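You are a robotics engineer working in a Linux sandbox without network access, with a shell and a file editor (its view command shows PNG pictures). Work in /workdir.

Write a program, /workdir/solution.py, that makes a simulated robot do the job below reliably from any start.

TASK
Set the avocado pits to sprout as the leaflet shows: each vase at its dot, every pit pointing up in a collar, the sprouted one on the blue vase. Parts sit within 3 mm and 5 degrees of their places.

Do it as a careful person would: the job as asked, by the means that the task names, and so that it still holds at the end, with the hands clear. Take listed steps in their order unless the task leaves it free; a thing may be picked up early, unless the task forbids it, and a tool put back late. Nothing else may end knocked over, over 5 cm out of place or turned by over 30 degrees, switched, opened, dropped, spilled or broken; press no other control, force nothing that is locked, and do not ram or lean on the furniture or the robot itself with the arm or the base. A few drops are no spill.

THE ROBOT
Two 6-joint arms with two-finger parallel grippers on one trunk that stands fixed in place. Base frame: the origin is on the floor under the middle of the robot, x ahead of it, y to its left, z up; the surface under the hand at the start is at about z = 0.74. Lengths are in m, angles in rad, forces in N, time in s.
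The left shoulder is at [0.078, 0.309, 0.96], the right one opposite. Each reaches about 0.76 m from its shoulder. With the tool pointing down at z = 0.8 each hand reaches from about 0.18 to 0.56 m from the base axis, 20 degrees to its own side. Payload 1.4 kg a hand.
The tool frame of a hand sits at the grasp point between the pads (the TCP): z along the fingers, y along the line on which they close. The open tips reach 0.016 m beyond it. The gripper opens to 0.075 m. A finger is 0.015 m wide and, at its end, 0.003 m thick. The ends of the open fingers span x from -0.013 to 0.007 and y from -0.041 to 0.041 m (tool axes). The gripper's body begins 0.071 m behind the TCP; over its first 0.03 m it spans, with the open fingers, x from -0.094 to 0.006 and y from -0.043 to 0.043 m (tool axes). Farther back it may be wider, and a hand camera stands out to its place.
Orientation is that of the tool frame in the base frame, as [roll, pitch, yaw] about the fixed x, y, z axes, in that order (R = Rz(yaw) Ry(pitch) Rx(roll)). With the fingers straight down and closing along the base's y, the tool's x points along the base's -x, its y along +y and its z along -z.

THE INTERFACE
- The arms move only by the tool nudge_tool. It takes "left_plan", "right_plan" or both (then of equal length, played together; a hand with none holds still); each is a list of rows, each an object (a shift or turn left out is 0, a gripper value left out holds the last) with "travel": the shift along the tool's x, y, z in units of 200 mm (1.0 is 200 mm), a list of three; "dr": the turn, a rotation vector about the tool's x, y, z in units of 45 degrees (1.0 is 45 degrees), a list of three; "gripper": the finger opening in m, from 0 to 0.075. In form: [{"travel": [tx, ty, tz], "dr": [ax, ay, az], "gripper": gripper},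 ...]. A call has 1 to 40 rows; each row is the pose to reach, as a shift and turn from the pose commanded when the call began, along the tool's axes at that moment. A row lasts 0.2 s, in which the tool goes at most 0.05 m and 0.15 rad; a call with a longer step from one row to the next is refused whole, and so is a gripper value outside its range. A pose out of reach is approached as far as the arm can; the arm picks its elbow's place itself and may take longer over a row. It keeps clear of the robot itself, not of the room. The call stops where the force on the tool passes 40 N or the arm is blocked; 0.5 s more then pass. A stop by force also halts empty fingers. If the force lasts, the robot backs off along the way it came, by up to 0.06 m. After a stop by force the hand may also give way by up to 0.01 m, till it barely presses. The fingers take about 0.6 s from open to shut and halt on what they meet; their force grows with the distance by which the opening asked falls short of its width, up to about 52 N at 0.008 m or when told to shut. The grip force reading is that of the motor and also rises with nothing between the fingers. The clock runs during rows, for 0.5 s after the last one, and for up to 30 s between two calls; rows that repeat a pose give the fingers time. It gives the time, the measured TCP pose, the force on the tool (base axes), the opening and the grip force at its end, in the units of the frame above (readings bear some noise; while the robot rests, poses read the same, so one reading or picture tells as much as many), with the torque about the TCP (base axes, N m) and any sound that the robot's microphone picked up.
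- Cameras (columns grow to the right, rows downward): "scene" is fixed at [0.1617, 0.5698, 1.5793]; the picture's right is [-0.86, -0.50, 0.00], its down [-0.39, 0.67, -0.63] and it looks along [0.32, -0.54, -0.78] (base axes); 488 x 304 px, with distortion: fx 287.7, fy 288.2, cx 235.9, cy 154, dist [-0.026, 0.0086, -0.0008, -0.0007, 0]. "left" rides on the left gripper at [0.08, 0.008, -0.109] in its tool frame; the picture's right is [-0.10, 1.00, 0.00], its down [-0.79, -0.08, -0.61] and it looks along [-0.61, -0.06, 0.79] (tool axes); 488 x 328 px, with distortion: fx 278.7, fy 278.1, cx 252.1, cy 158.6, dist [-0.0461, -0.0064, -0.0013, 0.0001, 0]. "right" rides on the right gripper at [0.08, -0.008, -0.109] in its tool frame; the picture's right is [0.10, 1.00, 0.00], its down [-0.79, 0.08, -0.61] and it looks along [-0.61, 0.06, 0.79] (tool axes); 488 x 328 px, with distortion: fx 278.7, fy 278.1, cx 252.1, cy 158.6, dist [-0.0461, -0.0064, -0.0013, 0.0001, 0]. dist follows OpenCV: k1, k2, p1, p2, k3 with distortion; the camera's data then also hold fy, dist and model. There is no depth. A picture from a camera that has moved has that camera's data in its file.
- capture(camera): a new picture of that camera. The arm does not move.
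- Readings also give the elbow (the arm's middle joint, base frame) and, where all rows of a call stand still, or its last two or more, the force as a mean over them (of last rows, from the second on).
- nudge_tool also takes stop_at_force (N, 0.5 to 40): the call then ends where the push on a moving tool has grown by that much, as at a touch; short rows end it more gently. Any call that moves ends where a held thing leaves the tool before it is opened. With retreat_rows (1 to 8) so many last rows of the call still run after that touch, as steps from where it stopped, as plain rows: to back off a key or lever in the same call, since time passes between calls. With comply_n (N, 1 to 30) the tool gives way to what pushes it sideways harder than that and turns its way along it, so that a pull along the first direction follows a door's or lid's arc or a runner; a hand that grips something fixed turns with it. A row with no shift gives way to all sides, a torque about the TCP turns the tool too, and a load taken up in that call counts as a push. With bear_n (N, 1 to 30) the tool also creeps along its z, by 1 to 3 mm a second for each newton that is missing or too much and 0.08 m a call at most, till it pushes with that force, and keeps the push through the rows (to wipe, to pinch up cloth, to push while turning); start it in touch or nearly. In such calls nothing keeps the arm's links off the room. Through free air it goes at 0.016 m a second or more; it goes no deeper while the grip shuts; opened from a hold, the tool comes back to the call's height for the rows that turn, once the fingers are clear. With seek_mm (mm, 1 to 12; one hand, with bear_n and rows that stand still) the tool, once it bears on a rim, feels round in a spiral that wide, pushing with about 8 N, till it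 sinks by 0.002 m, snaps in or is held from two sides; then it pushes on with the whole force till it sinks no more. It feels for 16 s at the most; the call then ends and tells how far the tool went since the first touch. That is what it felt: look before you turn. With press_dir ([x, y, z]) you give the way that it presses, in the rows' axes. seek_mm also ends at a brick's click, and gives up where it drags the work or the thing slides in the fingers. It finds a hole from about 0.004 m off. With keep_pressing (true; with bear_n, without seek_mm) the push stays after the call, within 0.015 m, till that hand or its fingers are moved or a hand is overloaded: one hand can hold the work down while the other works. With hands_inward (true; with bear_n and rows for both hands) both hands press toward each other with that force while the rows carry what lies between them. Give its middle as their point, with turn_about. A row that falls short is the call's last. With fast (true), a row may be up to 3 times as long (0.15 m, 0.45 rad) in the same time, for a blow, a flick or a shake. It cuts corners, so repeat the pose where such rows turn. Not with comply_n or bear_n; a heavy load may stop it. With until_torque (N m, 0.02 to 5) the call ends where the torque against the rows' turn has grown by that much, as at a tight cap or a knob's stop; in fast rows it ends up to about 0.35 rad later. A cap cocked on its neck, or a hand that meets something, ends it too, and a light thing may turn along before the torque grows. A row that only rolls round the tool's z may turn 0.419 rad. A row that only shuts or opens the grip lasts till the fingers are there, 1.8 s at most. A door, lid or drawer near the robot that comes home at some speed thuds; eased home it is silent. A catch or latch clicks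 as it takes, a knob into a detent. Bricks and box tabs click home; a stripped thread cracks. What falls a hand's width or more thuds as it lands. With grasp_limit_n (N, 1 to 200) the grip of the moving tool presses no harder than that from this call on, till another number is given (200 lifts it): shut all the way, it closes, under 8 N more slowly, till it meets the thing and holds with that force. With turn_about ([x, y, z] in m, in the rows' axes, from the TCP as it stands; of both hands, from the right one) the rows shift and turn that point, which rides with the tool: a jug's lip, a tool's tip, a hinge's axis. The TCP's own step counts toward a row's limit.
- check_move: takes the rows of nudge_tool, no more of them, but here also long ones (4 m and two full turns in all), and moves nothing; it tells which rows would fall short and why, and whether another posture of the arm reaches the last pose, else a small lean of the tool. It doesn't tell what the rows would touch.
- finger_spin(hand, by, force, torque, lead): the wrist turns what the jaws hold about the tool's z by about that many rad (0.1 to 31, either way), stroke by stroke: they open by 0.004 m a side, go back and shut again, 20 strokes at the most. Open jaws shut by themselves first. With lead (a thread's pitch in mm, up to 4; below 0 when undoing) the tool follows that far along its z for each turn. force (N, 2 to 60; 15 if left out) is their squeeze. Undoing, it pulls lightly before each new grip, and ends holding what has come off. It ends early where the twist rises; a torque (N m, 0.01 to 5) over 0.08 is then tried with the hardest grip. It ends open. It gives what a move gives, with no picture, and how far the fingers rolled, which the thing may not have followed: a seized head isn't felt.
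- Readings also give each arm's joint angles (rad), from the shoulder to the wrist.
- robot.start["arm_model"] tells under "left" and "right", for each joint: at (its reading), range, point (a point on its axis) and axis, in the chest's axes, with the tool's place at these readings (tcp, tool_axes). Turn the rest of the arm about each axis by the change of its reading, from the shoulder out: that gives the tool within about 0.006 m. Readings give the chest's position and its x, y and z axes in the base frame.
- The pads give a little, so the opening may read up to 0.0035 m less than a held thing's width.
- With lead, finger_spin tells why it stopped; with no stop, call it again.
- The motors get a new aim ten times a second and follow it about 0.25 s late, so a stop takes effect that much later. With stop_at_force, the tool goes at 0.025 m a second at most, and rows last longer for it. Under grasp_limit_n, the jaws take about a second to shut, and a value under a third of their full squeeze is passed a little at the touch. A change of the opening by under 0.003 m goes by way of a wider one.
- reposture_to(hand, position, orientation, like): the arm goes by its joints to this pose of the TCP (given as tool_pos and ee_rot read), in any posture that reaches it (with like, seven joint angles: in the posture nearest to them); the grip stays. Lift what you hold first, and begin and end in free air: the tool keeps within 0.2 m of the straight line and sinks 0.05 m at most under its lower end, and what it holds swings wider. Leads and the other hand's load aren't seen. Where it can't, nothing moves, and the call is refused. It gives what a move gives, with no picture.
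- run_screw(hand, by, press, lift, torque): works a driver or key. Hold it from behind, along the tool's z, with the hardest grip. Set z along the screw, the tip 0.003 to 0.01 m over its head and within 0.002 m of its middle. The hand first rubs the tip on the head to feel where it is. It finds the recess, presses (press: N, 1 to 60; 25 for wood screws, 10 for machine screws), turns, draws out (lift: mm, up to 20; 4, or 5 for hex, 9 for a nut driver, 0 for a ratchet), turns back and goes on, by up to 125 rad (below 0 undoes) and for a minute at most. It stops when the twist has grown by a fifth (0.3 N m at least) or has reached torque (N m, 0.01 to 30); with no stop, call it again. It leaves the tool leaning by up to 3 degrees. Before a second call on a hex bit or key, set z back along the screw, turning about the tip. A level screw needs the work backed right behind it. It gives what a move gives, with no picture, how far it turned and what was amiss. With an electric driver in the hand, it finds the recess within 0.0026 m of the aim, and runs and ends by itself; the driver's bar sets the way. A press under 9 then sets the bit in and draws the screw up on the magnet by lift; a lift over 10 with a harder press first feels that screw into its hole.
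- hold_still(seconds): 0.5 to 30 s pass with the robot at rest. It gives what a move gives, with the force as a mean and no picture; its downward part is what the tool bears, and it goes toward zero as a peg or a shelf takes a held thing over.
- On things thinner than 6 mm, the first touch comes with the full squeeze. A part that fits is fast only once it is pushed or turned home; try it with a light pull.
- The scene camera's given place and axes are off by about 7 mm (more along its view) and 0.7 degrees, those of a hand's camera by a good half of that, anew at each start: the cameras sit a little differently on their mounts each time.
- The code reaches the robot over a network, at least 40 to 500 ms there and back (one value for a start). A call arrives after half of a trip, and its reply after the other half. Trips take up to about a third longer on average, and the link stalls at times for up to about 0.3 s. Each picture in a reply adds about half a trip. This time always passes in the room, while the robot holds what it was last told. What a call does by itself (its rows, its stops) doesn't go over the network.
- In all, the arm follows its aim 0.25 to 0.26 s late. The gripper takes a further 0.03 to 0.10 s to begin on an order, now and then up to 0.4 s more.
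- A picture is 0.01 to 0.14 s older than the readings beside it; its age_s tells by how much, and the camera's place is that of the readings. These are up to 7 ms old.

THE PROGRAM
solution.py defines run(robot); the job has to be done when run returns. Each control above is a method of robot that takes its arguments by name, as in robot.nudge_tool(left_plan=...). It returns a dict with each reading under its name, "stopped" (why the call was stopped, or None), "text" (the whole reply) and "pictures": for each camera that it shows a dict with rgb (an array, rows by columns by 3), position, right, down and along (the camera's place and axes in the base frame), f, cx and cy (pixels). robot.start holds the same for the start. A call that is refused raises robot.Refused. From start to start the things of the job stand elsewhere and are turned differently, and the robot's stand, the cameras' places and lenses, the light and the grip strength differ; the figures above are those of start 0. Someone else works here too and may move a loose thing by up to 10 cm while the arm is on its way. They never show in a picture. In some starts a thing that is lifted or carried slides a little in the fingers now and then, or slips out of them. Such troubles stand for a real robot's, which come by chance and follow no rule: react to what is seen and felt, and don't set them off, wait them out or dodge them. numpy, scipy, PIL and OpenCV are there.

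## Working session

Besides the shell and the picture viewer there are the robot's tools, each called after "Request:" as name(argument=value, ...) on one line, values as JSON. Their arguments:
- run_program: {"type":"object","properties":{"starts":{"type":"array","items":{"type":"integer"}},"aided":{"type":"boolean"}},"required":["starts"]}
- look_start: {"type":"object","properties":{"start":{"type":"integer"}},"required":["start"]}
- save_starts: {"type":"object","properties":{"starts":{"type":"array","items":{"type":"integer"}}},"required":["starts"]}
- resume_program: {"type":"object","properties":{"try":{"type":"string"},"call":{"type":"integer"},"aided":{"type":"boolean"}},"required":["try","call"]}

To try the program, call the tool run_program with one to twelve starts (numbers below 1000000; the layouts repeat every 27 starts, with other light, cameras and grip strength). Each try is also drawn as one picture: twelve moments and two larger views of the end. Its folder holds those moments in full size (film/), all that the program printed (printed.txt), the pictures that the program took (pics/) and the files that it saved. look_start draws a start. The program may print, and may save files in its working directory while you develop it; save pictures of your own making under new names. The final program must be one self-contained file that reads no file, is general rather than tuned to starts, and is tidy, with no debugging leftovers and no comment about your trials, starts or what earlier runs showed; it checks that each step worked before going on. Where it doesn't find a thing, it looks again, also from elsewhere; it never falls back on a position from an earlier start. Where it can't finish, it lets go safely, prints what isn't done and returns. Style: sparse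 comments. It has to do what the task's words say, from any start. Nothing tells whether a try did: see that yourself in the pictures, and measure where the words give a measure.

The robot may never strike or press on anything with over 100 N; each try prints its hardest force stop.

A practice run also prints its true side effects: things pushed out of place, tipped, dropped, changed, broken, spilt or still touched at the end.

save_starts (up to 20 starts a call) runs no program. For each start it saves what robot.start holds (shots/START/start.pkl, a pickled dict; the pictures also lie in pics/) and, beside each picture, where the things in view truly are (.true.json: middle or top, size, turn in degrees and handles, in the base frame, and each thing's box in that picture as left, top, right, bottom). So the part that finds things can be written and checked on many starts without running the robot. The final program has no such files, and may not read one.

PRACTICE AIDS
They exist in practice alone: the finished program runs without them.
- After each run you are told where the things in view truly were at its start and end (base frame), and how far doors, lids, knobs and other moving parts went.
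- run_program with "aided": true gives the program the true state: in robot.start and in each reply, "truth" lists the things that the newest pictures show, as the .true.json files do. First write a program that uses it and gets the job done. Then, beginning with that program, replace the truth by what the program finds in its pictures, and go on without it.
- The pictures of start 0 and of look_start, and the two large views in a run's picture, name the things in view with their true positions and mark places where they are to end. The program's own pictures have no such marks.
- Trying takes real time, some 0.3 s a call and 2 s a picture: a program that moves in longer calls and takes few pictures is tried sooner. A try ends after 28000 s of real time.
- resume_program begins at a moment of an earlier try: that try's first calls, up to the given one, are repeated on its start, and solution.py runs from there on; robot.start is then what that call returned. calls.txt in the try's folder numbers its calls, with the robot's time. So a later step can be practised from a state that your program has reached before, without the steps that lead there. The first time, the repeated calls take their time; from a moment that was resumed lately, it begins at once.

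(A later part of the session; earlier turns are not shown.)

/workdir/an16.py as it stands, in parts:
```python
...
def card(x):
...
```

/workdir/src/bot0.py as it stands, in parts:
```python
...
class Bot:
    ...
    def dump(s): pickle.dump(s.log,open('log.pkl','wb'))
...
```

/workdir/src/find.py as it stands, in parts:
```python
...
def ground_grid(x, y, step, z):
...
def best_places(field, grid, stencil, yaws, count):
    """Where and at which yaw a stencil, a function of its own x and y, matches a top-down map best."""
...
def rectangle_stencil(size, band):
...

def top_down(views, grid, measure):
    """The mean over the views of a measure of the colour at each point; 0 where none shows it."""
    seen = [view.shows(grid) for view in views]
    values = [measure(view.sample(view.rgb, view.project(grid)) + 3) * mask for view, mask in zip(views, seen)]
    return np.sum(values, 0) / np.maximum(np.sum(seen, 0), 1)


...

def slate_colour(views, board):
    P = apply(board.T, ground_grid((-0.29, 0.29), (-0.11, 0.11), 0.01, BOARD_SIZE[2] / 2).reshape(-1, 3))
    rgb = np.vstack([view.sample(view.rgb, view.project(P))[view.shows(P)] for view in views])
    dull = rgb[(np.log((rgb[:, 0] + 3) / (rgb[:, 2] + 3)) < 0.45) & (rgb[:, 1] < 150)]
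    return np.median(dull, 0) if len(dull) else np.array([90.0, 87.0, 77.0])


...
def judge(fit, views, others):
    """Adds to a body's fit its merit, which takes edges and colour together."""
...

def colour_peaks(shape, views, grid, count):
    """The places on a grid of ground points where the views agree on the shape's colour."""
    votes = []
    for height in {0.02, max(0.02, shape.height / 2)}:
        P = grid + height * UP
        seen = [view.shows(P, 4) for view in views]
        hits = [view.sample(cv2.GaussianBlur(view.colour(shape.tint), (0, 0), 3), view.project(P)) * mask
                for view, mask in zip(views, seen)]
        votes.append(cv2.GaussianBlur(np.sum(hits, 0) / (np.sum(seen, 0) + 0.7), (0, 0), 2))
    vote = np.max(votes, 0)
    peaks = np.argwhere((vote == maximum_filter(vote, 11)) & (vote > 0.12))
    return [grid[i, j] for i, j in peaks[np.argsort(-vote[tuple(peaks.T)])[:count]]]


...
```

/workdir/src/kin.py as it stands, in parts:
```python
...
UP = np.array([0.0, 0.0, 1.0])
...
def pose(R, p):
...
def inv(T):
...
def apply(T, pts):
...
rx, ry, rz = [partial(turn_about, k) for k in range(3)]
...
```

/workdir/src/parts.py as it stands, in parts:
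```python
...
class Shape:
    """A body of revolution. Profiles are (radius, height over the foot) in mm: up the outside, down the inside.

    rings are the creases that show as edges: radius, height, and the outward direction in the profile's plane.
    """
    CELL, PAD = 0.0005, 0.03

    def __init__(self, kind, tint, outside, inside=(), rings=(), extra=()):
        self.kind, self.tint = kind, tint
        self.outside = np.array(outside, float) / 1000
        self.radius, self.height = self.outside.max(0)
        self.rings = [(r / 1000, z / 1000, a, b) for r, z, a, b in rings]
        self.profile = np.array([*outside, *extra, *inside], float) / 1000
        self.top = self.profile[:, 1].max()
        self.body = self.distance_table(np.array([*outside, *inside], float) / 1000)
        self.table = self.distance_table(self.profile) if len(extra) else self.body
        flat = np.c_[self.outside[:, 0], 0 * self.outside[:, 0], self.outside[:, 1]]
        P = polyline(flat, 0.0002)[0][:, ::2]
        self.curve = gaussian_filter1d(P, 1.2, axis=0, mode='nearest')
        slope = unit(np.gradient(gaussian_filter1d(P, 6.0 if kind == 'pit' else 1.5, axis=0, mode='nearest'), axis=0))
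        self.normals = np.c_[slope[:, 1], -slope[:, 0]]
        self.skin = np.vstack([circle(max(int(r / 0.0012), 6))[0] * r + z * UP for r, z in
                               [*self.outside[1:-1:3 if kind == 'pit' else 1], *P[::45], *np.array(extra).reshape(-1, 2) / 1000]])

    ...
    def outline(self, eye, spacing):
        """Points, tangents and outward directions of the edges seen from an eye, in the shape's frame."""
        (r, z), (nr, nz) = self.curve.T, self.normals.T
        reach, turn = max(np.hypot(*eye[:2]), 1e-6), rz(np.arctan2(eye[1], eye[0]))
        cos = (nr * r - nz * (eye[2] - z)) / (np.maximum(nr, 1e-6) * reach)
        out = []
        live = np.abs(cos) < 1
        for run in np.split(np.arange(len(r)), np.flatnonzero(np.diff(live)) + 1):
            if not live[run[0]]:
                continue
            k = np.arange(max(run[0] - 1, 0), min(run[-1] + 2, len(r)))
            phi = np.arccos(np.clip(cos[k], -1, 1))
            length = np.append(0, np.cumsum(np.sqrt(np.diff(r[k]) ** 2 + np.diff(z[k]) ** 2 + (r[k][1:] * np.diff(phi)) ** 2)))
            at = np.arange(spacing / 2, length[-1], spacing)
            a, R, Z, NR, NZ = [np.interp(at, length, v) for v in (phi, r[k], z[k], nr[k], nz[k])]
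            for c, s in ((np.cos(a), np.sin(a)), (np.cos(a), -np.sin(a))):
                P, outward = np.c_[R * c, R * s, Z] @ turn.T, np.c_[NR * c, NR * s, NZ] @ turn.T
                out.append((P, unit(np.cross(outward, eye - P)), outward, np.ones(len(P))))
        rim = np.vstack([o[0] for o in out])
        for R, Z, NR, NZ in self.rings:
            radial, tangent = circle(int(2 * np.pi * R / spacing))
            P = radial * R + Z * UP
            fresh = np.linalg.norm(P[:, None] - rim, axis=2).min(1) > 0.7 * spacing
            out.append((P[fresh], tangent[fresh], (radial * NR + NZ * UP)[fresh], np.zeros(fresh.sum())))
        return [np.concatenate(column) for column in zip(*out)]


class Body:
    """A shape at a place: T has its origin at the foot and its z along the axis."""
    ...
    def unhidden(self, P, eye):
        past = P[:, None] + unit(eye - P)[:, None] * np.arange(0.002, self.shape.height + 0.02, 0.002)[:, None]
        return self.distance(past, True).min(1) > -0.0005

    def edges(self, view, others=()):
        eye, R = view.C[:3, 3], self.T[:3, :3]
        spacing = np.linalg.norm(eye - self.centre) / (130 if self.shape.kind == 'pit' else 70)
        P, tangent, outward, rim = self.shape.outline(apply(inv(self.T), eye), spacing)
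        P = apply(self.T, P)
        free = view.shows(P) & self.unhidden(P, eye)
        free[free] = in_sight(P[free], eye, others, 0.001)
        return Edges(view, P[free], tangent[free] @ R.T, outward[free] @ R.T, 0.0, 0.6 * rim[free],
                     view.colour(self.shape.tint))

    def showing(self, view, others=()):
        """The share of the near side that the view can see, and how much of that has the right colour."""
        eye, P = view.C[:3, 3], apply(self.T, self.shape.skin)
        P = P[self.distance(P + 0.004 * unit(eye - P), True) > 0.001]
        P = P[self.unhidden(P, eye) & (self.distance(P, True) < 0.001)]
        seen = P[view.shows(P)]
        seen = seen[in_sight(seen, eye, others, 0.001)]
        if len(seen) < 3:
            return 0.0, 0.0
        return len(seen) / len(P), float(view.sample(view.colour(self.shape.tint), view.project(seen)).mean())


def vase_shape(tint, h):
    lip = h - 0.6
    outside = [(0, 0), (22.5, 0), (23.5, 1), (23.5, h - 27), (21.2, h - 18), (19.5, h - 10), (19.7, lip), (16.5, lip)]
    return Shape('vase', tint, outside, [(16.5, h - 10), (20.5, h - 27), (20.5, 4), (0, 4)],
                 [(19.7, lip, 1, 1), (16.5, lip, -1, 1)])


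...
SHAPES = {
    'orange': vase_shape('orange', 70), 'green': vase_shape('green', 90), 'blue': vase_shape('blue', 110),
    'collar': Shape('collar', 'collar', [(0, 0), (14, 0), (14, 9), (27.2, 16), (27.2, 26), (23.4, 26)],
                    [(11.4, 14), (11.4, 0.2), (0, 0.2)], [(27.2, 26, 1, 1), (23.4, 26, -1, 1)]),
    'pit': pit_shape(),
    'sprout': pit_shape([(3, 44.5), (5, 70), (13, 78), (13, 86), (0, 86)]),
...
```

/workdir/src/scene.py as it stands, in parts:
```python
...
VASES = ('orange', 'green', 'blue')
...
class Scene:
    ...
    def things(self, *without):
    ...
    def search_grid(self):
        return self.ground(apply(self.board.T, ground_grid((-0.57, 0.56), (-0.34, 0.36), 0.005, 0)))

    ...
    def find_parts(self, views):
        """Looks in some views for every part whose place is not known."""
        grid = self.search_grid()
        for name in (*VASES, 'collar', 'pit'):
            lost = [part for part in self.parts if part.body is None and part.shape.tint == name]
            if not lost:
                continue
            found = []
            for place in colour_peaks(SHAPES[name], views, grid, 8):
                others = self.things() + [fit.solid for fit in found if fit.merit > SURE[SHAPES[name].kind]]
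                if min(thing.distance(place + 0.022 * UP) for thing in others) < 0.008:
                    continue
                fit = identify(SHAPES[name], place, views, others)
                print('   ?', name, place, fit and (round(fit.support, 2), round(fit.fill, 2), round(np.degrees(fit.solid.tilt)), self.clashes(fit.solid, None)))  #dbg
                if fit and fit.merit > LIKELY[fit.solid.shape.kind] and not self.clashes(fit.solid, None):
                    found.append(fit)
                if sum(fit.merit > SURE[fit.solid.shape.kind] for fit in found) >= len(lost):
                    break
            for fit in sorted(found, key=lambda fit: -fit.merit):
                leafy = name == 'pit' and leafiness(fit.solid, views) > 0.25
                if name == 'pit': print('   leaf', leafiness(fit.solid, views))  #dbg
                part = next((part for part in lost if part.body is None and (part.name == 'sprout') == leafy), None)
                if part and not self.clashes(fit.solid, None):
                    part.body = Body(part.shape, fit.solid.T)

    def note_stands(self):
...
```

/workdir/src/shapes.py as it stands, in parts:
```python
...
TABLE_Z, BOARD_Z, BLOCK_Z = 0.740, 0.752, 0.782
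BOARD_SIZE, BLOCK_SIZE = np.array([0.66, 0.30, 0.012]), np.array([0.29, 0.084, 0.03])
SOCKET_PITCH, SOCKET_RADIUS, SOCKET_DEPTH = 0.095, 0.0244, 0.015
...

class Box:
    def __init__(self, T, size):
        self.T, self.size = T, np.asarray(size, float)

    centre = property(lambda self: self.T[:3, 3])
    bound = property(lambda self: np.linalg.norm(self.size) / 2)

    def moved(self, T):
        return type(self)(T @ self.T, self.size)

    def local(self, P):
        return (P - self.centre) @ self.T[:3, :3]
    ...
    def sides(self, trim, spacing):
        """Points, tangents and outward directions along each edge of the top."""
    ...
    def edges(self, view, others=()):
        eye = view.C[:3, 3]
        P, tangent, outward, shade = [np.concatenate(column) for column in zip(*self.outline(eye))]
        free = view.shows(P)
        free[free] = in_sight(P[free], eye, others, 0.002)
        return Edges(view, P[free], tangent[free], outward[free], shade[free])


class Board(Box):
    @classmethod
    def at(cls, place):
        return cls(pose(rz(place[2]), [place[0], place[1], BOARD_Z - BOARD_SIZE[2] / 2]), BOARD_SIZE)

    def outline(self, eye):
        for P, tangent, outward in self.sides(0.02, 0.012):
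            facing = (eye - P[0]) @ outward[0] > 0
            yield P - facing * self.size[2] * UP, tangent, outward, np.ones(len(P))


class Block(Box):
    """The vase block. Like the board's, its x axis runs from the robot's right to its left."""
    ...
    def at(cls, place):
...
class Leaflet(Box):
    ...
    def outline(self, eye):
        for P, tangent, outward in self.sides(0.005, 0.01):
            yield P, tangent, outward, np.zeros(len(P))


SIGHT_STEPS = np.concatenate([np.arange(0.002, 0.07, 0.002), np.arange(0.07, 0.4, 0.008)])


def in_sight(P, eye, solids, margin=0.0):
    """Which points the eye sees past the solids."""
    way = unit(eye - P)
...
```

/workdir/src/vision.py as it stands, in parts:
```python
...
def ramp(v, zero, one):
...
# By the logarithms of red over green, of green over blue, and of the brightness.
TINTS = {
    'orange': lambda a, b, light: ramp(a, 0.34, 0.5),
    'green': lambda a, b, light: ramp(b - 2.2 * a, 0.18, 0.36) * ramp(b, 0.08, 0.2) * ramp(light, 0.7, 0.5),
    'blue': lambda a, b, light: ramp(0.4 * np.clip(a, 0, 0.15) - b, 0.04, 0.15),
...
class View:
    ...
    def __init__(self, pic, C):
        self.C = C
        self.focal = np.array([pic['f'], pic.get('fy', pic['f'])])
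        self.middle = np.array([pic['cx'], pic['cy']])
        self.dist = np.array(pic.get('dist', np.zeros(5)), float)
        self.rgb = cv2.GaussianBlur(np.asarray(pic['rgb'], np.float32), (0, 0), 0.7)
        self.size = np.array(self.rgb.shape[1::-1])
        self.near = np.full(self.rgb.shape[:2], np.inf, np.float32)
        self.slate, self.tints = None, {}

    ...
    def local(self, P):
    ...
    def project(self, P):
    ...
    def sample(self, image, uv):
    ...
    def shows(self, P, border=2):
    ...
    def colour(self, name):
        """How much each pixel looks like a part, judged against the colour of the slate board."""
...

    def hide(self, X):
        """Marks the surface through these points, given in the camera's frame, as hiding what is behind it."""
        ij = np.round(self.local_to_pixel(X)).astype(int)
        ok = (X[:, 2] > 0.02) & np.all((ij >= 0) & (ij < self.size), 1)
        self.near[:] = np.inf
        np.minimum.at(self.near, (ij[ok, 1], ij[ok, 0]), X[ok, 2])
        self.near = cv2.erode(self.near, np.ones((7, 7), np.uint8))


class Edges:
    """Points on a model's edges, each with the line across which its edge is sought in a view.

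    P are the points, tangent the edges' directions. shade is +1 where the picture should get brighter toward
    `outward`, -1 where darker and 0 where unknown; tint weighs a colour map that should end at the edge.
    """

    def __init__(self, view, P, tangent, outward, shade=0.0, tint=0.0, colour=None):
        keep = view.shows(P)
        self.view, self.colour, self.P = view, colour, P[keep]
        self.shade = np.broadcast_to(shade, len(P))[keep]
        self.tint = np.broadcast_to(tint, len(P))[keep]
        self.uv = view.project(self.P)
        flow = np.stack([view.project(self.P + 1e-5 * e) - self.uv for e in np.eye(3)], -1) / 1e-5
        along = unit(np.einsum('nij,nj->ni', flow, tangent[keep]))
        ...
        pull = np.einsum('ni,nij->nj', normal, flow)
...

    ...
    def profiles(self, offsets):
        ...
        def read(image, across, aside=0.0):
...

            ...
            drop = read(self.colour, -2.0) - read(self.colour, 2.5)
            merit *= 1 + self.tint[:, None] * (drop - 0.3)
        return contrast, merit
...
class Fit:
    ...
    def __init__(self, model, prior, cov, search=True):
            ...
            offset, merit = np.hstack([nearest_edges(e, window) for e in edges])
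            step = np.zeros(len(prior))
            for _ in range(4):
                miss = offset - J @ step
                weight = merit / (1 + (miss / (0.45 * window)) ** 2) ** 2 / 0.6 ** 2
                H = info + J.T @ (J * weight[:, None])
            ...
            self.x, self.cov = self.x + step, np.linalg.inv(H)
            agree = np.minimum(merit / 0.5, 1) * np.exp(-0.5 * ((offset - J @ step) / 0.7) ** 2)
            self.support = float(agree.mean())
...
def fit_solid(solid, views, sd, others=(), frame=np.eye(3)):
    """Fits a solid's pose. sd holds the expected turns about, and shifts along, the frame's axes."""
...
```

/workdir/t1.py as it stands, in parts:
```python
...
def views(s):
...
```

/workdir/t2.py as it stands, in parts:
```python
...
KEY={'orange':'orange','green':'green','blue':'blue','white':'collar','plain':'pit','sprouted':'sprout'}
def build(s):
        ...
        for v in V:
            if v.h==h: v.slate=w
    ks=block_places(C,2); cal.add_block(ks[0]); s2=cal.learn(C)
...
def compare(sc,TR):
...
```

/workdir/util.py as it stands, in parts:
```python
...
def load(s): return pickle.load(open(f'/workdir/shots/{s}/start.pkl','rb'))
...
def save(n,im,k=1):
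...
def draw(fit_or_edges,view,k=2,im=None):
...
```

View /workdir/v/a.png

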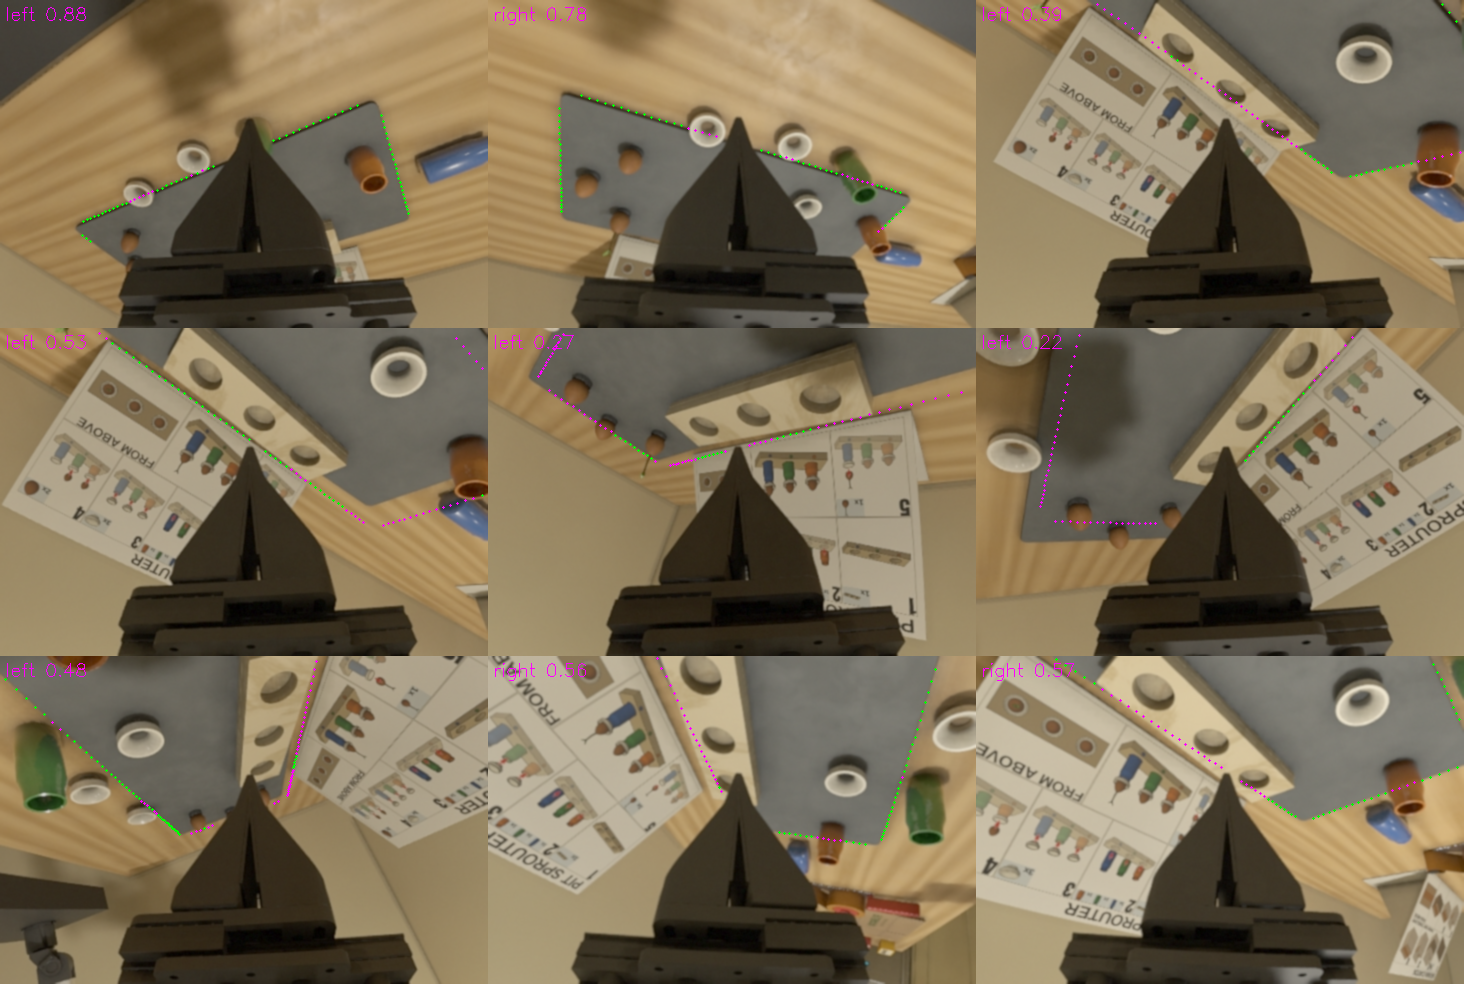

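```bash
cd /workdir; python - <<'E'
s=open('src/vision.py').read()
s=s.replace("self.slate, self.tints = None, {}","self.slate, self.tints = np.array([90.0, 87.0, 77.0]), {}")
s=s.replace("TINTS = {\n","TINTS = {\n    'slate': lambda a, b, light: ramp(a + b, 0.55, 0.35) * ramp(light, 0.6, 0.42),\n")
s=s.replace('''    def hide(self, X):''','''    def balance(self, slate):
        self.slate, self.tints = slate, {}

    def hide(self, X):''')
open('src/vision.py','w').write(s)
s=open('src/shapes.py').read()
s=s.replace("        return Edges(view, P[free], tangent[free], outward[free], shade[free])","        colour = view.colour(self.tint) if self.tint else None\n        return Edges(view, P[free], tangent[free], outward[free], shade[free], 3.0, colour)")
s=s.replace("class Box:\n","class Box:\n    tint = None\n\n").replace("class Board(Box):\n","class Board(Box):\n    tint = 'slate'\n\n")
open('src/shapes.py','w').write(s)
s=open('src/vision.py').read()
s=s.replace("merit *= 1 + self.tint[:, None] * (drop - 0.3)","merit *= np.clip(1 + self.tint[:, None] * (drop - 0.3), 0, 1.5)")
open('src/vision.py','w').write(s)
s=open('src/find.py').read()
i=s.index('def top_down'); j=s.index('def slate_colour')
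s=s[:i]+'''def top_down(views, grid, name):
    """For each point how much the views show it in a colour, from -1 to 1; 0 where none shows it."""
    seen = [view.shows(grid) for view in views]
    values = [(2 * view.sample(view.colour(name), view.project(grid)) - 1) * mask for view, mask in zip(views, seen)]
    return np.sum(values, 0) / np.maximum(np.sum(seen, 0), 1)


def board_places(views, count):
    grid = ground_grid((0.15, 0.95), (-0.65, 0.75), 0.005, BOARD_Z)
    yaws = np.radians(np.arange(70, 111, 2))
    return best_places(top_down(views, grid, 'slate'), grid, rectangle_stencil(BOARD_SIZE, 0.04), yaws, count)


def block_places(views, count):
    def stencil(x, y):
        hole = np.hypot(x - SOCKET_PITCH * np.clip(np.round(x / SOCKET_PITCH), -1, 1), y) < SOCKET_RADIUS
        return np.where(hole, -0.3, rectangle_stencil(BLOCK_SIZE, 0.02)(x, y))

    grid = ground_grid((0.25, 0.9), (-0.5, 0.6), 0.004, BLOCK_Z)
    field = top_down(views, grid, 'stone') + 0.6
    return best_places(field * (field != 0.6), grid, stencil, np.radians(np.arange(40, 141, 2.5)), count)


'''+s[j:]
s=s.replace("if len(dull) else np.array([90.0, 87.0, 77.0])","if len(dull) else views[0].slate")
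s=s.replace("def colour_peaks(shape, views, grid, count):","def colour_peaks(shape, views, grid, leaflet, count):")
s=s.replace("        seen = [view.shows(P, 4) for view in views]","        seen = [view.shows(P, 4) & ~leaflet.crossed(view.C[:3, 3], P) for view in views]")
open('src/find.py','w').write(s)
s=open('src/vision.py').read()
s=s.replace("    'orange': lambda","    'stone': lambda a, b, light: ramp(light, 0.3, 0.55) * ramp(a + b, 0.12, 0.2) * ramp(a + b, 0.58, 0.46),\n    'orange': lambda")
open('src/vision.py','w').write(s)
s=open('src/shapes.py').read()
s=s.replace('''        for P, tangent, outward in self.sides(0.005, 0.01):
            yield P, tangent, outward, np.zeros(len(P))
''','''        for P, tangent, outward in self.sides(0.005, 0.01):
            yield P, tangent, outward, np.zeros(len(P))

    def crossed(self, eye, P):
        """Which sight lines through these points meet the card."""
        a, b = self.local(eye), self.local(P)
        reach = a[2] / (a[2] - b[..., 2:] + 1e-9)
        return (reach[..., 0] > 0) & np.all(np.abs(a + reach * (b - a))[..., :2] < self.size[:2] / 2 + 0.006, -1)
''')
open('src/shapes.py','w').write(s)
s=open('src/scene.py').read().replace("views, grid, 8)","views, grid, self.leaflet, 8)"); open('src/scene.py','w').write(s)
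E
sed -i 's/v.slate=w/v.balance(w)/' t2.py
export OMP_NUM_THREADS=1 OPENBLAS_NUM_THREADS=1; (python t2.py 0 3 8 16 19 > v/o1.txt &  python t2.py 20 24 13 6 21 > v/o2.txt; wait); cat v/o1.txt v/o2.txt | grep -v '   ?\|   leaf '; echo; cat v/o1.txt v/o2.txt | grep '   ?' | grep -v None | tr -d '(),[]' | awk '{printf "%s:%s/%s/%s%s ", substr($2,1,2),$6,$7,$8,($9=="False"?"":"X")}'
```

```text
0 sup [0.3  0.42 0.43 0.43] [0.78 0.85 0.86 0.87] [ 0.68  0.48 -1.19] [ 1.38  1.36 -0.01] 1.4s
  leaflet 0.96 [835.53 -47.73 874.  ] 2.4s
   ['ora 2mm 7/0', 'col 2mm 0/0', 'pit 2mm 1/1', 'gre 2mm 3/0', 'col 3mm 1/0', 'pit 2mm 1/1', 'blu 7mm 90/90', 'col 3mm 4/4', 'spr 1mm 1/1']
  dots [0. 0. 0.] [84.0] 3 5.9s
3 sup [0.49 0.59 0.66 0.67] [0.85 0.86 0.87 0.88] [0.84 0.09 0.52] [-0.36  0.14  0.09] 1.3s
  leaflet 0.96 [786.9   18.26 875.08] 2.2s
   ['ora 1mm 91/90', 'col 1mm 0/0', 'pit 2mm 2/1', 'gre 3mm 3/0', 'col 1mm 0/0', 'pit 2mm 2/1', 'blu 4mm 92/90', 'col 1mm 1/0', 'spr 2mm 1/1']
  dots [0.3  0.66 0.46] [-101.0] 3 5.3s
8 sup [0.57 0.59 0.7  0.7 ] [0.84 0.84 0.85 0.86] [ 1.21  0.65 -0.44] [0.91 0.5  0.07] 1.3s
  leaflet 0.94 [783.7  104.99 875.99] 2.2s
20 sup [0.28 0.43 0.45 0.49] [0.86 0.86 0.86 0.9 ] [ 1.19 -0.38 -0.26] [ 1.5  -1.6  -0.11] 1.5s
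  leaflet 0.96 [776.04  81.77 874.64] 2.3s
   ['col 1mm 0/0', 'pit 1mm 3/1', 'gre 2mm 90/90', 'col 1mm 1/0', 'pit 1mm 1/1', 'blu 41mm 47/0', 'col 1mm 0/0', 'spr 1mm 1/1', 'ora 0mm 6/0']
  dots [0.25 0.59 0.43] [-90.0] 3 12.3s
24 sup [0.72 0.76 0.79 0.79] [0.8  0.81 0.85 0.91] [-0.66 -0.65  0.66] [-0.5   1.46  0.17] 1.1s
  leaflet 0.97 [791.18   0.25 875.7 ] 1.9s
   ['ora 1mm 1/0', 'col 1mm 1/0', 'pit 1mm 2/1', 'gre 0mm 0/0', 'col 1mm 0/0', 'pit 1mm 2/1', 'blu 10mm 88/90', 'col 2mm 28/28', 'spr 1mm 0/1']
  dots [0. 0. 0.] [88.0] 3 10.2s
13 sup [0.44 0.54 0.57 0.74] [0.82 0.84 0.84 0.85] [ 0.2   0.17 -0.27] [-0.63  0.45 -0.01] 1.2s
  leaflet 0.97 [826.4   48.57 874.63] 2.0s
   ['ora 3mm 6/0', 'col 1mm 0/0', 'pit 1mm 1/1', 'gre 4mm 2/0', 'col 2mm 0/0', 'pit 1mm 2/1', 'blu 2mm 3/0', 'col 2mm 0/0', 'spr 1mm 1/1']
  dots [0. 0. 0.] [110.0] 3 18.6s
6 sup [0.41 0.5  0.51 0.62] [0.75 0.77 0.78 0.8 ] [ 1.44 -0.14  0.75] [ 0.69 -2.05 -0.13] 1.2s
  leaflet 0.98 [765.76  63.38 874.99] 2.0s
   ['ora 3mm 6/0', 'col 2mm 27/28', 'pit 1mm 1/1', 'gre 1mm 1/0', 'col 1mm 1/0', 'pit 1mm 3/1', 'blu 5mm 91/90', 'col 1mm 1/0', 'spr 1mm 2/1']
  dots [0.25 0.62 0.46] [-90.0] 3 6.7s
21 sup [0.49 0.61 0.61 0.61] [0.74 0.77 0.78 0.78] [ 0.27  0.98 -0.33] [-0.85  0.14  0.06] 1.4s
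  leaflet 0.98 [796.2  116.14 876.33] 2.2s
   ['ora 6mm 6/0', 'col 1mm 1/0', 'pit 2mm 2/1', 'gre 1mm 1/0', 'col 1mm 0/0', 'pit 2mm 2/1', 'blu 1mm 3/0', 'col 1mm 51/50', 'spr 2mm 2/1']
  dots [0.2  0.63 0.39] [-90.0] 3 6.9s

or:0.63/0.59/7 gr:0.46/0.74/3 gr:0.14/0.26/110X bl:0.79/0.71/90 co:0.71/0.4/4 co:0.82/0.49/0 co:0.71/0.42/1 pi:0.73/0.8/1 pi:0.82/0.78/1 pi:0.75/0.81/1 or:0.65/0.66/91 gr:0.61/0.79/3 bl:0.75/0.65/92 co:0.76/0.47/1 co:0.8/0.42/0 co:0.85/0.38/0 pi:0.7/0.8/1 pi:0.77/0.81/2 pi:0.78/0.82/2 or:0.39/0.56/5 or:0.19/0.25/50 or:0.3/0.21/104 or:0.23/0.23/50 or:0.27/0.5/1 or:0.35/0.89/76 or:0.25/0.35/1X or:0.4/0.67/68 gr:0.57/0.82/1 gr:0.21/0.37/60 gr:0.11/0.14/99X or:0.57/0.54/6 or:0.2/0.14/85 or:0.31/0.16/109 or:0.43/0.79/74 or:0.29/0.14/92 or:0.36/0.6/75 or:0.42/0.81/80 or:0.44/0.51/72 gr:0.65/0.84/90 bl:0.39/0.46/47 bl:0.26/0.38/63 co:0.81/0.53/0 co:0.77/0.56/0 co:0.78/0.39/1 pi:0.81/0.77/1 pi:0.79/0.74/3 pi:0.82/0.76/1 or:0.58/0.54/1 or:0.23/0.21/87 or:0.23/0.17/98 or:0.26/0.14/105 or:0.39/0.86/78 or:0.45/0.59/70 or:0.41/0.87/72 gr:0.69/0.81/0 bl:0.55/0.66/88 co:0.77/0.37/0 co:0.76/0.45/28 co:0.81/0.34/1 pi:0.74/0.78/0 pi:0.84/0.78/2 pi:0.82/0.78/2 pi:0.0/0.0/0 or:0.52/0.46/6 or:0.22/0.19/44 or:0.22/0.15/99 or:0.27/0.16/86 or:0.45/0.78/74 gr:0.64/0.83/2 bl:0.55/0.69/3 bl:0.27/0.49/77X bl:0.34/0.94/70X bl:0.34/0.43/83X bl:0.34/0.35/88 bl:0.17/0.26/74X co:0.79/0.43/0 co:0.73/0.4/0 co:0.79/0.3/0 co:0.35/0.23/137 co:0.22/0.2/31 co:0.27/0.09/55 pi:0.86/0.86/1 pi:0.76/0.84/2 pi:0.73/0.72/1 or:0.62/0.52/6 gr:0.56/0.81/1 gr:0.29/0.18/49 bl:0.83/0.68/91 co:0.72/0.54/27 co:0.86/0.53/1 co:0.75/0.38/1 pi:0.75/0.8/3 pi:0.76/0.82/2 pi:0.83/0.85/1 or:0.7/0.55/6 gr:0.63/0.84/1 bl:0.55/0.72/3 bl:0.2/0.36/86X co:0.66/0.56/51 co:0.7/0.44/1 co:0.75/0.45/0 pi:0.78/0.78/2 pi:0.76/0.77/2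 pi:0.67/0.79/2 Traceback (most recent call last):
  File "/workdir/t2.py", line 30, in <module>
    sc,V,C,TR=build(s); t=time.time(); sc.find_parts(C); compare(sc,TR); sc.note_stands(); print('  dots',sc.dots(C,1),[t['yaw'] for t in TR if 'block' in t['name']],len(sc.stands),'%.1fs'%(time.time()-t))
                                       ~~~~~~~~~~~~~^^^
  File "/workdir/src/scene.py", line 83, in find_parts
    fit = identify(SHAPES[name], place, views, others)
  File "/workdir/src/find.py", line 131, in identify
    fits = [attempt(resting(shape, axis, place[:2], place[2]), chosen, [0.18] * 3 + [0.008, 0.008, 0.004])
            ~~~~~~~^^^^^^^^^^^^^^^^^^^^^^^^^^^^^^^^^^^^^^^^^^^^^^^^^^^^^^^^^^^^^^^^^^^^^^^^^^^^^^^^^^^^^^^
  File "/workdir/src/find.py", line 119, in attempt
    return judge(fit_solid(body, chosen, sd, others), chosen, others)
                 ~~~~~~~~~^^^^^^^^^^^^^^^^^^^^^^^^^^
  File "/workdir/src/vision.py", line 246, in fit_solid
    fit = Fit(model, np.zeros(len(spread)), np.diag(spread ** 2))
  File "/workdir/src/vision.py", line 191, in __init__
    edges = [e for e in model(self.x) if len(e.P)]
                        ~~~~~^^^^^^^^
  File "/workdir/src/vision.py", line 238, in model
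    e = solid.moved(shifted(twist(to_world @ x[:6], centre), x[own])).edges(view, others)
  File "/workdir/src/parts.py", line 102, in edges
    P, tangent, outward, rim = self.shape.outline(apply(inv(self.T), eye), spacing)
                               ~~~~~~~~~~~~~~~~~~^^^^^^^^^^^^^^^^^^^^^^^^^^^^^^^^^^
  File "/workdir/src/parts.py", line 65, in outline
    rim = np.vstack([o[0] for o in out])
    return _nx.concatenate(arrs, 0, dtype=dtype, casting=casting)
           ~~~~~~~~~~~~~~~^^^^^^^^^^^^^^^^^^^^^^^^^^^^^^^^^^^^^^^
ValueError: need at least one array to concatenate
```

```bash
cd /workdir; python - <<'E'
s=open('src/parts.py').read()
old=s[s.index("        live = np.abs(cos) < 1"):s.index("            phi = np.arccos")]
s=s.replace(old,'''        live = (np.minimum(cos[:-1], cos[1:]) < 1) & (np.maximum(cos[:-1], cos[1:]) > -1)
        for run in np.split(np.arange(len(live)), np.flatnonzero(np.diff(live)) + 1):
            if not live[run[0]]:
                continue
            k = np.arange(run[0], run[-1] + 2)
''')
s=s.replace("        rim = np.vstack([o[0] for o in out])","        rim = np.vstack([np.ones((1, 3))] + [o[0] for o in out])")
s=s.replace('''        P = apply(self.T, P)
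        free = view.shows(P) & self.unhidden(P, eye)''','''        # The glaze mirrors the table along a vase's flanks, which blurs them and makes them seem thinner.
        flank = (self.shape.kind == 'vase') & (P[:, 2] < self.shape.height - 0.008)
        P = apply(self.T, P - 0.0003 * flank[:, None] * outward)
        free = view.shows(P) & self.unhidden(P, eye)''')
s=s.replace("                     view.colour(self.shape.tint))","                     view.colour(self.shape.tint), np.where(flank, 2.0, 1.0)[free])")
open('src/parts.py','w').write(s)
s=open('src/vision.py').read()
s=s.replace("colour=None):","colour=None, blur=1.0):").replace("        self.uv = view.project(self.P)","        self.blur = np.broadcast_to(blur, len(P))[keep]\n        self.uv = view.project(self.P)")
s=s.replace("that should end at the edge.\n","that should end at the edge;\n    blur is over 1 for edges that are less sure than most.\n")
s=s.replace("            step = np.zeros(len(prior))\n","            blur, step = np.concatenate([e.blur for e in edges]), np.zeros(len(prior))\n")
s=s.replace("weight = merit / (1 + (miss / (0.45 * window)) ** 2) ** 2 / 0.6 ** 2","weight = merit / (1 + (miss / (0.45 * window * blur)) ** 2) ** 2 / 0.6 ** 2 / blur ** 3.5")
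s=s.replace("((offset - J @ step) / 0.7) ** 2)","((offset - J @ step) / 0.7) ** 2 / blur)")
open('src/vision.py','w').write(s)
E
cat > t4.py <<'E'
from t2 import *
for s in SURV:
    sc,V,C,TR=build(s)
    for v in V: del v.tints; v.tints={}
    pickle.dump((sc,V,C,TR),open(f'v/b{s}.pkl','wb'))
E
cat > t5.py <<'E'
from t2 import *
ims=[];R=[]
for s in SURV:
    sc,V,C,TR=pickle.load(open(f'v/b{s}.pkl','rb'))
    blk=[t for t in TR if 'block' in t['name']][0]; W=sc.block.T@inv(Block.at([*blk['centre'][:2],np.radians(blk['yaw']%180)]).T)
    for t in TR:
        k=KEY.get(t['name'].split()[0])
        if k in VASES and t['tilt']==0:
            b=Body(SHAPES[k],pose(np.eye(3),apply(W,t['centre'])-UP*SHAPES[k].height/2))
            for v in V:
                if b.showing(v,sc.things())[0]>.9:
                    d=b.centre-v.C[:3,3]; F=rz(np.arctan2(d[1],d[0]))
                    f=judge(fit_solid(b,[v],[.05]*3+[.004,.004,.001],sc.things(),F),[v],sc.things()); g=judge(fit_solid(b,[v],[.003]*3+[.004,.004,.001],sc.things(),F),[v],sc.things())
                    R.append([np.linalg.norm(d),f.support,g.support,g.fill,*f.x[:2]*57,*g.x[3:6]*1e3])
                    if g.support<.5: im=draw(g,v,3); u=v.project(b.centre)*3; ims.append(cv2.getRectSubPix(im,(300,360),(float(u[0]),float(u[1]))))
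R=np.array(R)
for m in (R[:,0]<.3,R[:,0]>=.3): print(m.sum(),R[m].mean(0),R[m].std(0),np.percentile(R[m,2],[5,20]))
print(len(ims)); save('a',grid(ims[:12],6))
E
export OMP_NUM_THREADS=1 OPENBLAS_NUM_THREADS=1; python t4.py >/dev/null; python t5.py
```

```text
25 [ 0.26  0.78  0.76  0.75  0.09 -0.06 -0.79  0.9  -0.18] [0.01 0.09 0.08 0.11 0.49 0.64 1.56 1.52 0.45] [0.62 0.7 ]
144 [ 0.5   0.65  0.66  0.71 -0.09  1.61 -0.34  0.26 -0.11] [0.1  0.09 0.09 0.14 0.6  1.55 1.75 1.15 0.28] [0.52 0.58]
5
```

View /workdir/v/a.png

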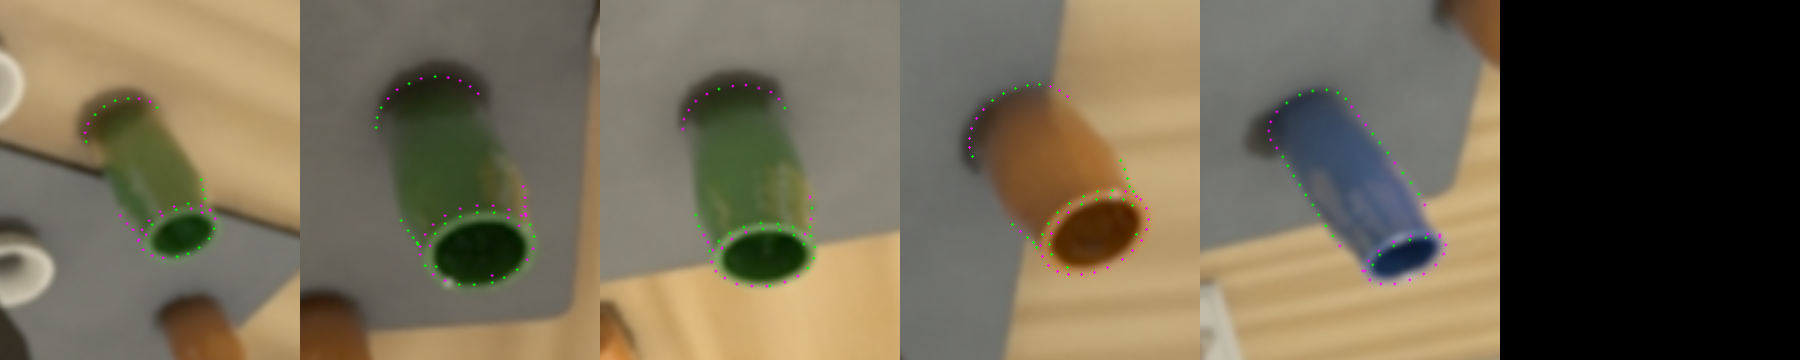

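```bash
cd /workdir; python - <<'E'
s=open('src/parts.py').read()
s=s.replace("radius, height, and the outward direction in the profile's plane.","radius, height, and the shade toward the outside (see Edges).")
s=s.replace("self.rings = [(r / 1000, z / 1000, a, b) for r, z, a, b in rings]","self.rings = [(r / 1000, z / 1000, shade) for r, z, shade in rings]")
s=s.replace("outward, np.ones(len(P))))","outward, np.zeros(len(P)), np.full(len(P), 0.6)))")
s=s.replace("for R, Z, NR, NZ in self.rings:","for R, Z, shade in self.rings:")
s=s.replace("(radial * NR + NZ * UP)[fresh], np.zeros(fresh.sum())))","radial[fresh], np.full(fresh.sum(), shade), np.zeros(fresh.sum())))")
s=s.replace("Points, tangents and outward directions of the edges","Points, tangents, outward directions, shades and tints of the edges")
i=s.index("        P, tangent, outward, rim = self.shape.outline"); j=s.index("    def showing")
s=s[:i]+'''        X, tangent, outward, shade, tint = self.shape.outline(apply(inv(self.T), eye), spacing)
        P = apply(self.T, X)
        free = view.shows(P) & self.unhidden(P, eye)
        free[free] = in_sight(P[free], eye, others, 0.001)
        # The glaze mirrors the table along a vase's flanks, which blurs them and makes them seem thinner.
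        flank = (self.shape.kind == 'vase') & (X[:, 2] < self.shape.height - 0.008)
        P = apply(self.T, X - 0.0003 * flank[:, None] * outward)
        return Edges(view, P[free], tangent[free] @ R.T, outward[free] @ R.T, shade[free], tint[free],
                     view.colour(self.shape.tint), np.where(flank, 2.0, 1.0)[free])

'''+s[j:]
s=s.replace("[(19.7, lip, 1, 1), (16.5, lip, -1, 1)]","[(19.7, lip, 0), (16.5, lip, 1)]").replace("[(27.2, 26, 1, 1), (23.4, 26, -1, 1)]","[(27.2, 26, 0), (23.4, 26, 0)]")
s=s.replace("min(1) > -0.0005","min(1) > -0.0006")
open('src/parts.py','w').write(s)
s=open('src/scene.py').read().replace("(-0.57, 0.56), (-0.34, 0.36)","(-0.57, 0.53), (-0.34, 0.36)"); open('src/scene.py','w').write(s)
E
cat > t6.py <<'E'
from t2 import *
for s in map(int,sys.argv[1:]):
    sc,V,C,TR=pickle.load(open(f'v/b{s}.pkl','rb')); t=time.time(); sc.find_parts(C); print(s,end=''); compare(sc,TR); sc.note_stands(); print('  %.1fs'%(time.time()-t)); pickle.dump(sc,open(f'v/sc{s}.pkl','wb'))
E
export OMP_NUM_THREADS=1 OPENBLAS_NUM_THREADS=1; python t5.py; (python t6.py 0 3 8 16 19 > v/o1.txt &  python t6.py 20 24 13 6 21 > v/o2.txt; wait); cat v/o1.txt v/o2.txt | grep -v '   ?\|   leaf ' | tr -d "'" | paste - -; echo; cat v/o1.txt v/o2.txt | grep '   ?' | grep -v None | grep -v 'pit\|collar' | tr -d '(),[]' | awk '$6*($7>.4?1:$7/.4)>.25{printf "%s:%s/%s/%s%s ", substr($2,1,2),$6,$7,$8,($9=="False"?"":"X")}'
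```

```text
25 [ 0.26  0.76  0.75  0.75  0.1  -0.07 -0.8   0.91 -0.15] [0.01 0.08 0.07 0.11 0.29 0.44 1.56 1.5  0.45] [0.66 0.69]
144 [ 0.5   0.65  0.65  0.71 -0.13  1.58  0.11  0.34 -0.06] [0.1  0.09 0.09 0.14 0.55 1.57 1.72 1.21 0.28] [0.51 0.57]
4
0   [ora 4mm 7/0, col 2mm 0/0, pit 2mm 1/1, gre 3mm 1/0, col 3mm 1/0, pit 2mm 1/1, blu 7mm 90/90, col 3mm 4/4, spr 1mm 1/1]	  6.0s
3   [ora 4mm 91/90, col 1mm 0/0, pit 2mm 3/1, gre 2mm 4/0, col 1mm 0/0, pit 2mm 2/1, blu 1mm 90/90, col 1mm 1/0, spr 2mm 1/1]	  5.3s
8   [orange MISSING, col 1mm 50/50, pit 4mm 2/1, gre 1mm 1/0, col 119mm 50/50, pit 1mm 4/1, blu 2mm 91/90, col 0mm 0/0, spr 2mm 1/1]	  11.1s
16   [ora 3mm 6/0, col 1mm 1/0, pit 1mm 3/1, gre 2mm 4/0, col 2mm 1/0, pit 3mm 6/1, blu 4mm 52/50, col 1mm 0/0, spr 1mm 3/1]	  4.5s
19   [ora 5mm 90/90, col 1mm 1/0, pit 3mm 1/1, gre 2mm 5/0, col 1mm 1/0, pit 2mm 4/1, blu 3mm 5/0, col 2mm 0/0, spr 3mm 2/1]	  6.3s
20   [col 1mm 0/0, pit 1mm 3/1, gre 2mm 91/90, col 1mm 1/0, pit 1mm 1/1, blu 43mm 54/0, col 1mm 0/0, spr 1mm 1/1, ora 1mm 6/0]	  6.0s
24   [ora 1mm 1/0, col 1mm 1/0, pit 1mm 2/1, gre 1mm 0/0, col 1mm 0/0, pit 1mm 2/1, blu 21mm 87/90, col 2mm 28/28, spr 1mm 0/1]	  4.0s
13   [ora 3mm 6/0, col 1mm 0/0, pit 1mm 1/1, gre 3mm 0/0, col 2mm 0/0, pit 1mm 2/1, blu 2mm 5/0, col 2mm 0/0, spr 1mm 1/1]	  12.8s
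6   [ora 2mm 6/0, col 2mm 27/28, pit 1mm 1/1, gre 1mm 1/0, col 1mm 1/0, pit 1mm 3/1, blu 5mm 90/90, col 1mm 1/0, spr 1mm 3/1]	  4.8s
21   [ora 4mm 7/0, col 1mm 1/0, pit 2mm 2/1, gre 1mm 0/0, col 1mm 0/0, pit 2mm 2/1, blu 1mm 3/0, col 1mm 51/50, spr 2mm 2/1]	  4.2s

or:0.65/0.57/7 gr:0.53/0.75/1 bl:0.8/0.71/90 or:0.68/0.65/91 gr:0.69/0.78/4 bl:0.76/0.62/90 or:0.37/0.56/42X gr:0.64/0.83/1 bl:0.76/0.64/91 or:0.64/0.55/6 gr:0.57/0.75/4 bl:0.84/0.73/52 or:0.6/0.54/90 gr:0.55/0.76/5 bl:0.6/0.7/5 or:0.66/0.54/6 gr:0.69/0.85/91 bl:0.5/0.52/54 bl:0.28/0.38/62 or:0.67/0.54/1 gr:0.73/0.82/0 bl:0.56/0.6/87 or:0.59/0.45/6 gr:0.69/0.86/0 bl:0.65/0.7/5 or:0.66/0.52/6 gr:0.68/0.82/1 bl:0.87/0.67/90 or:0.79/0.56/7 gr:0.68/0.84/0 bl:0.6/0.71/3 
```

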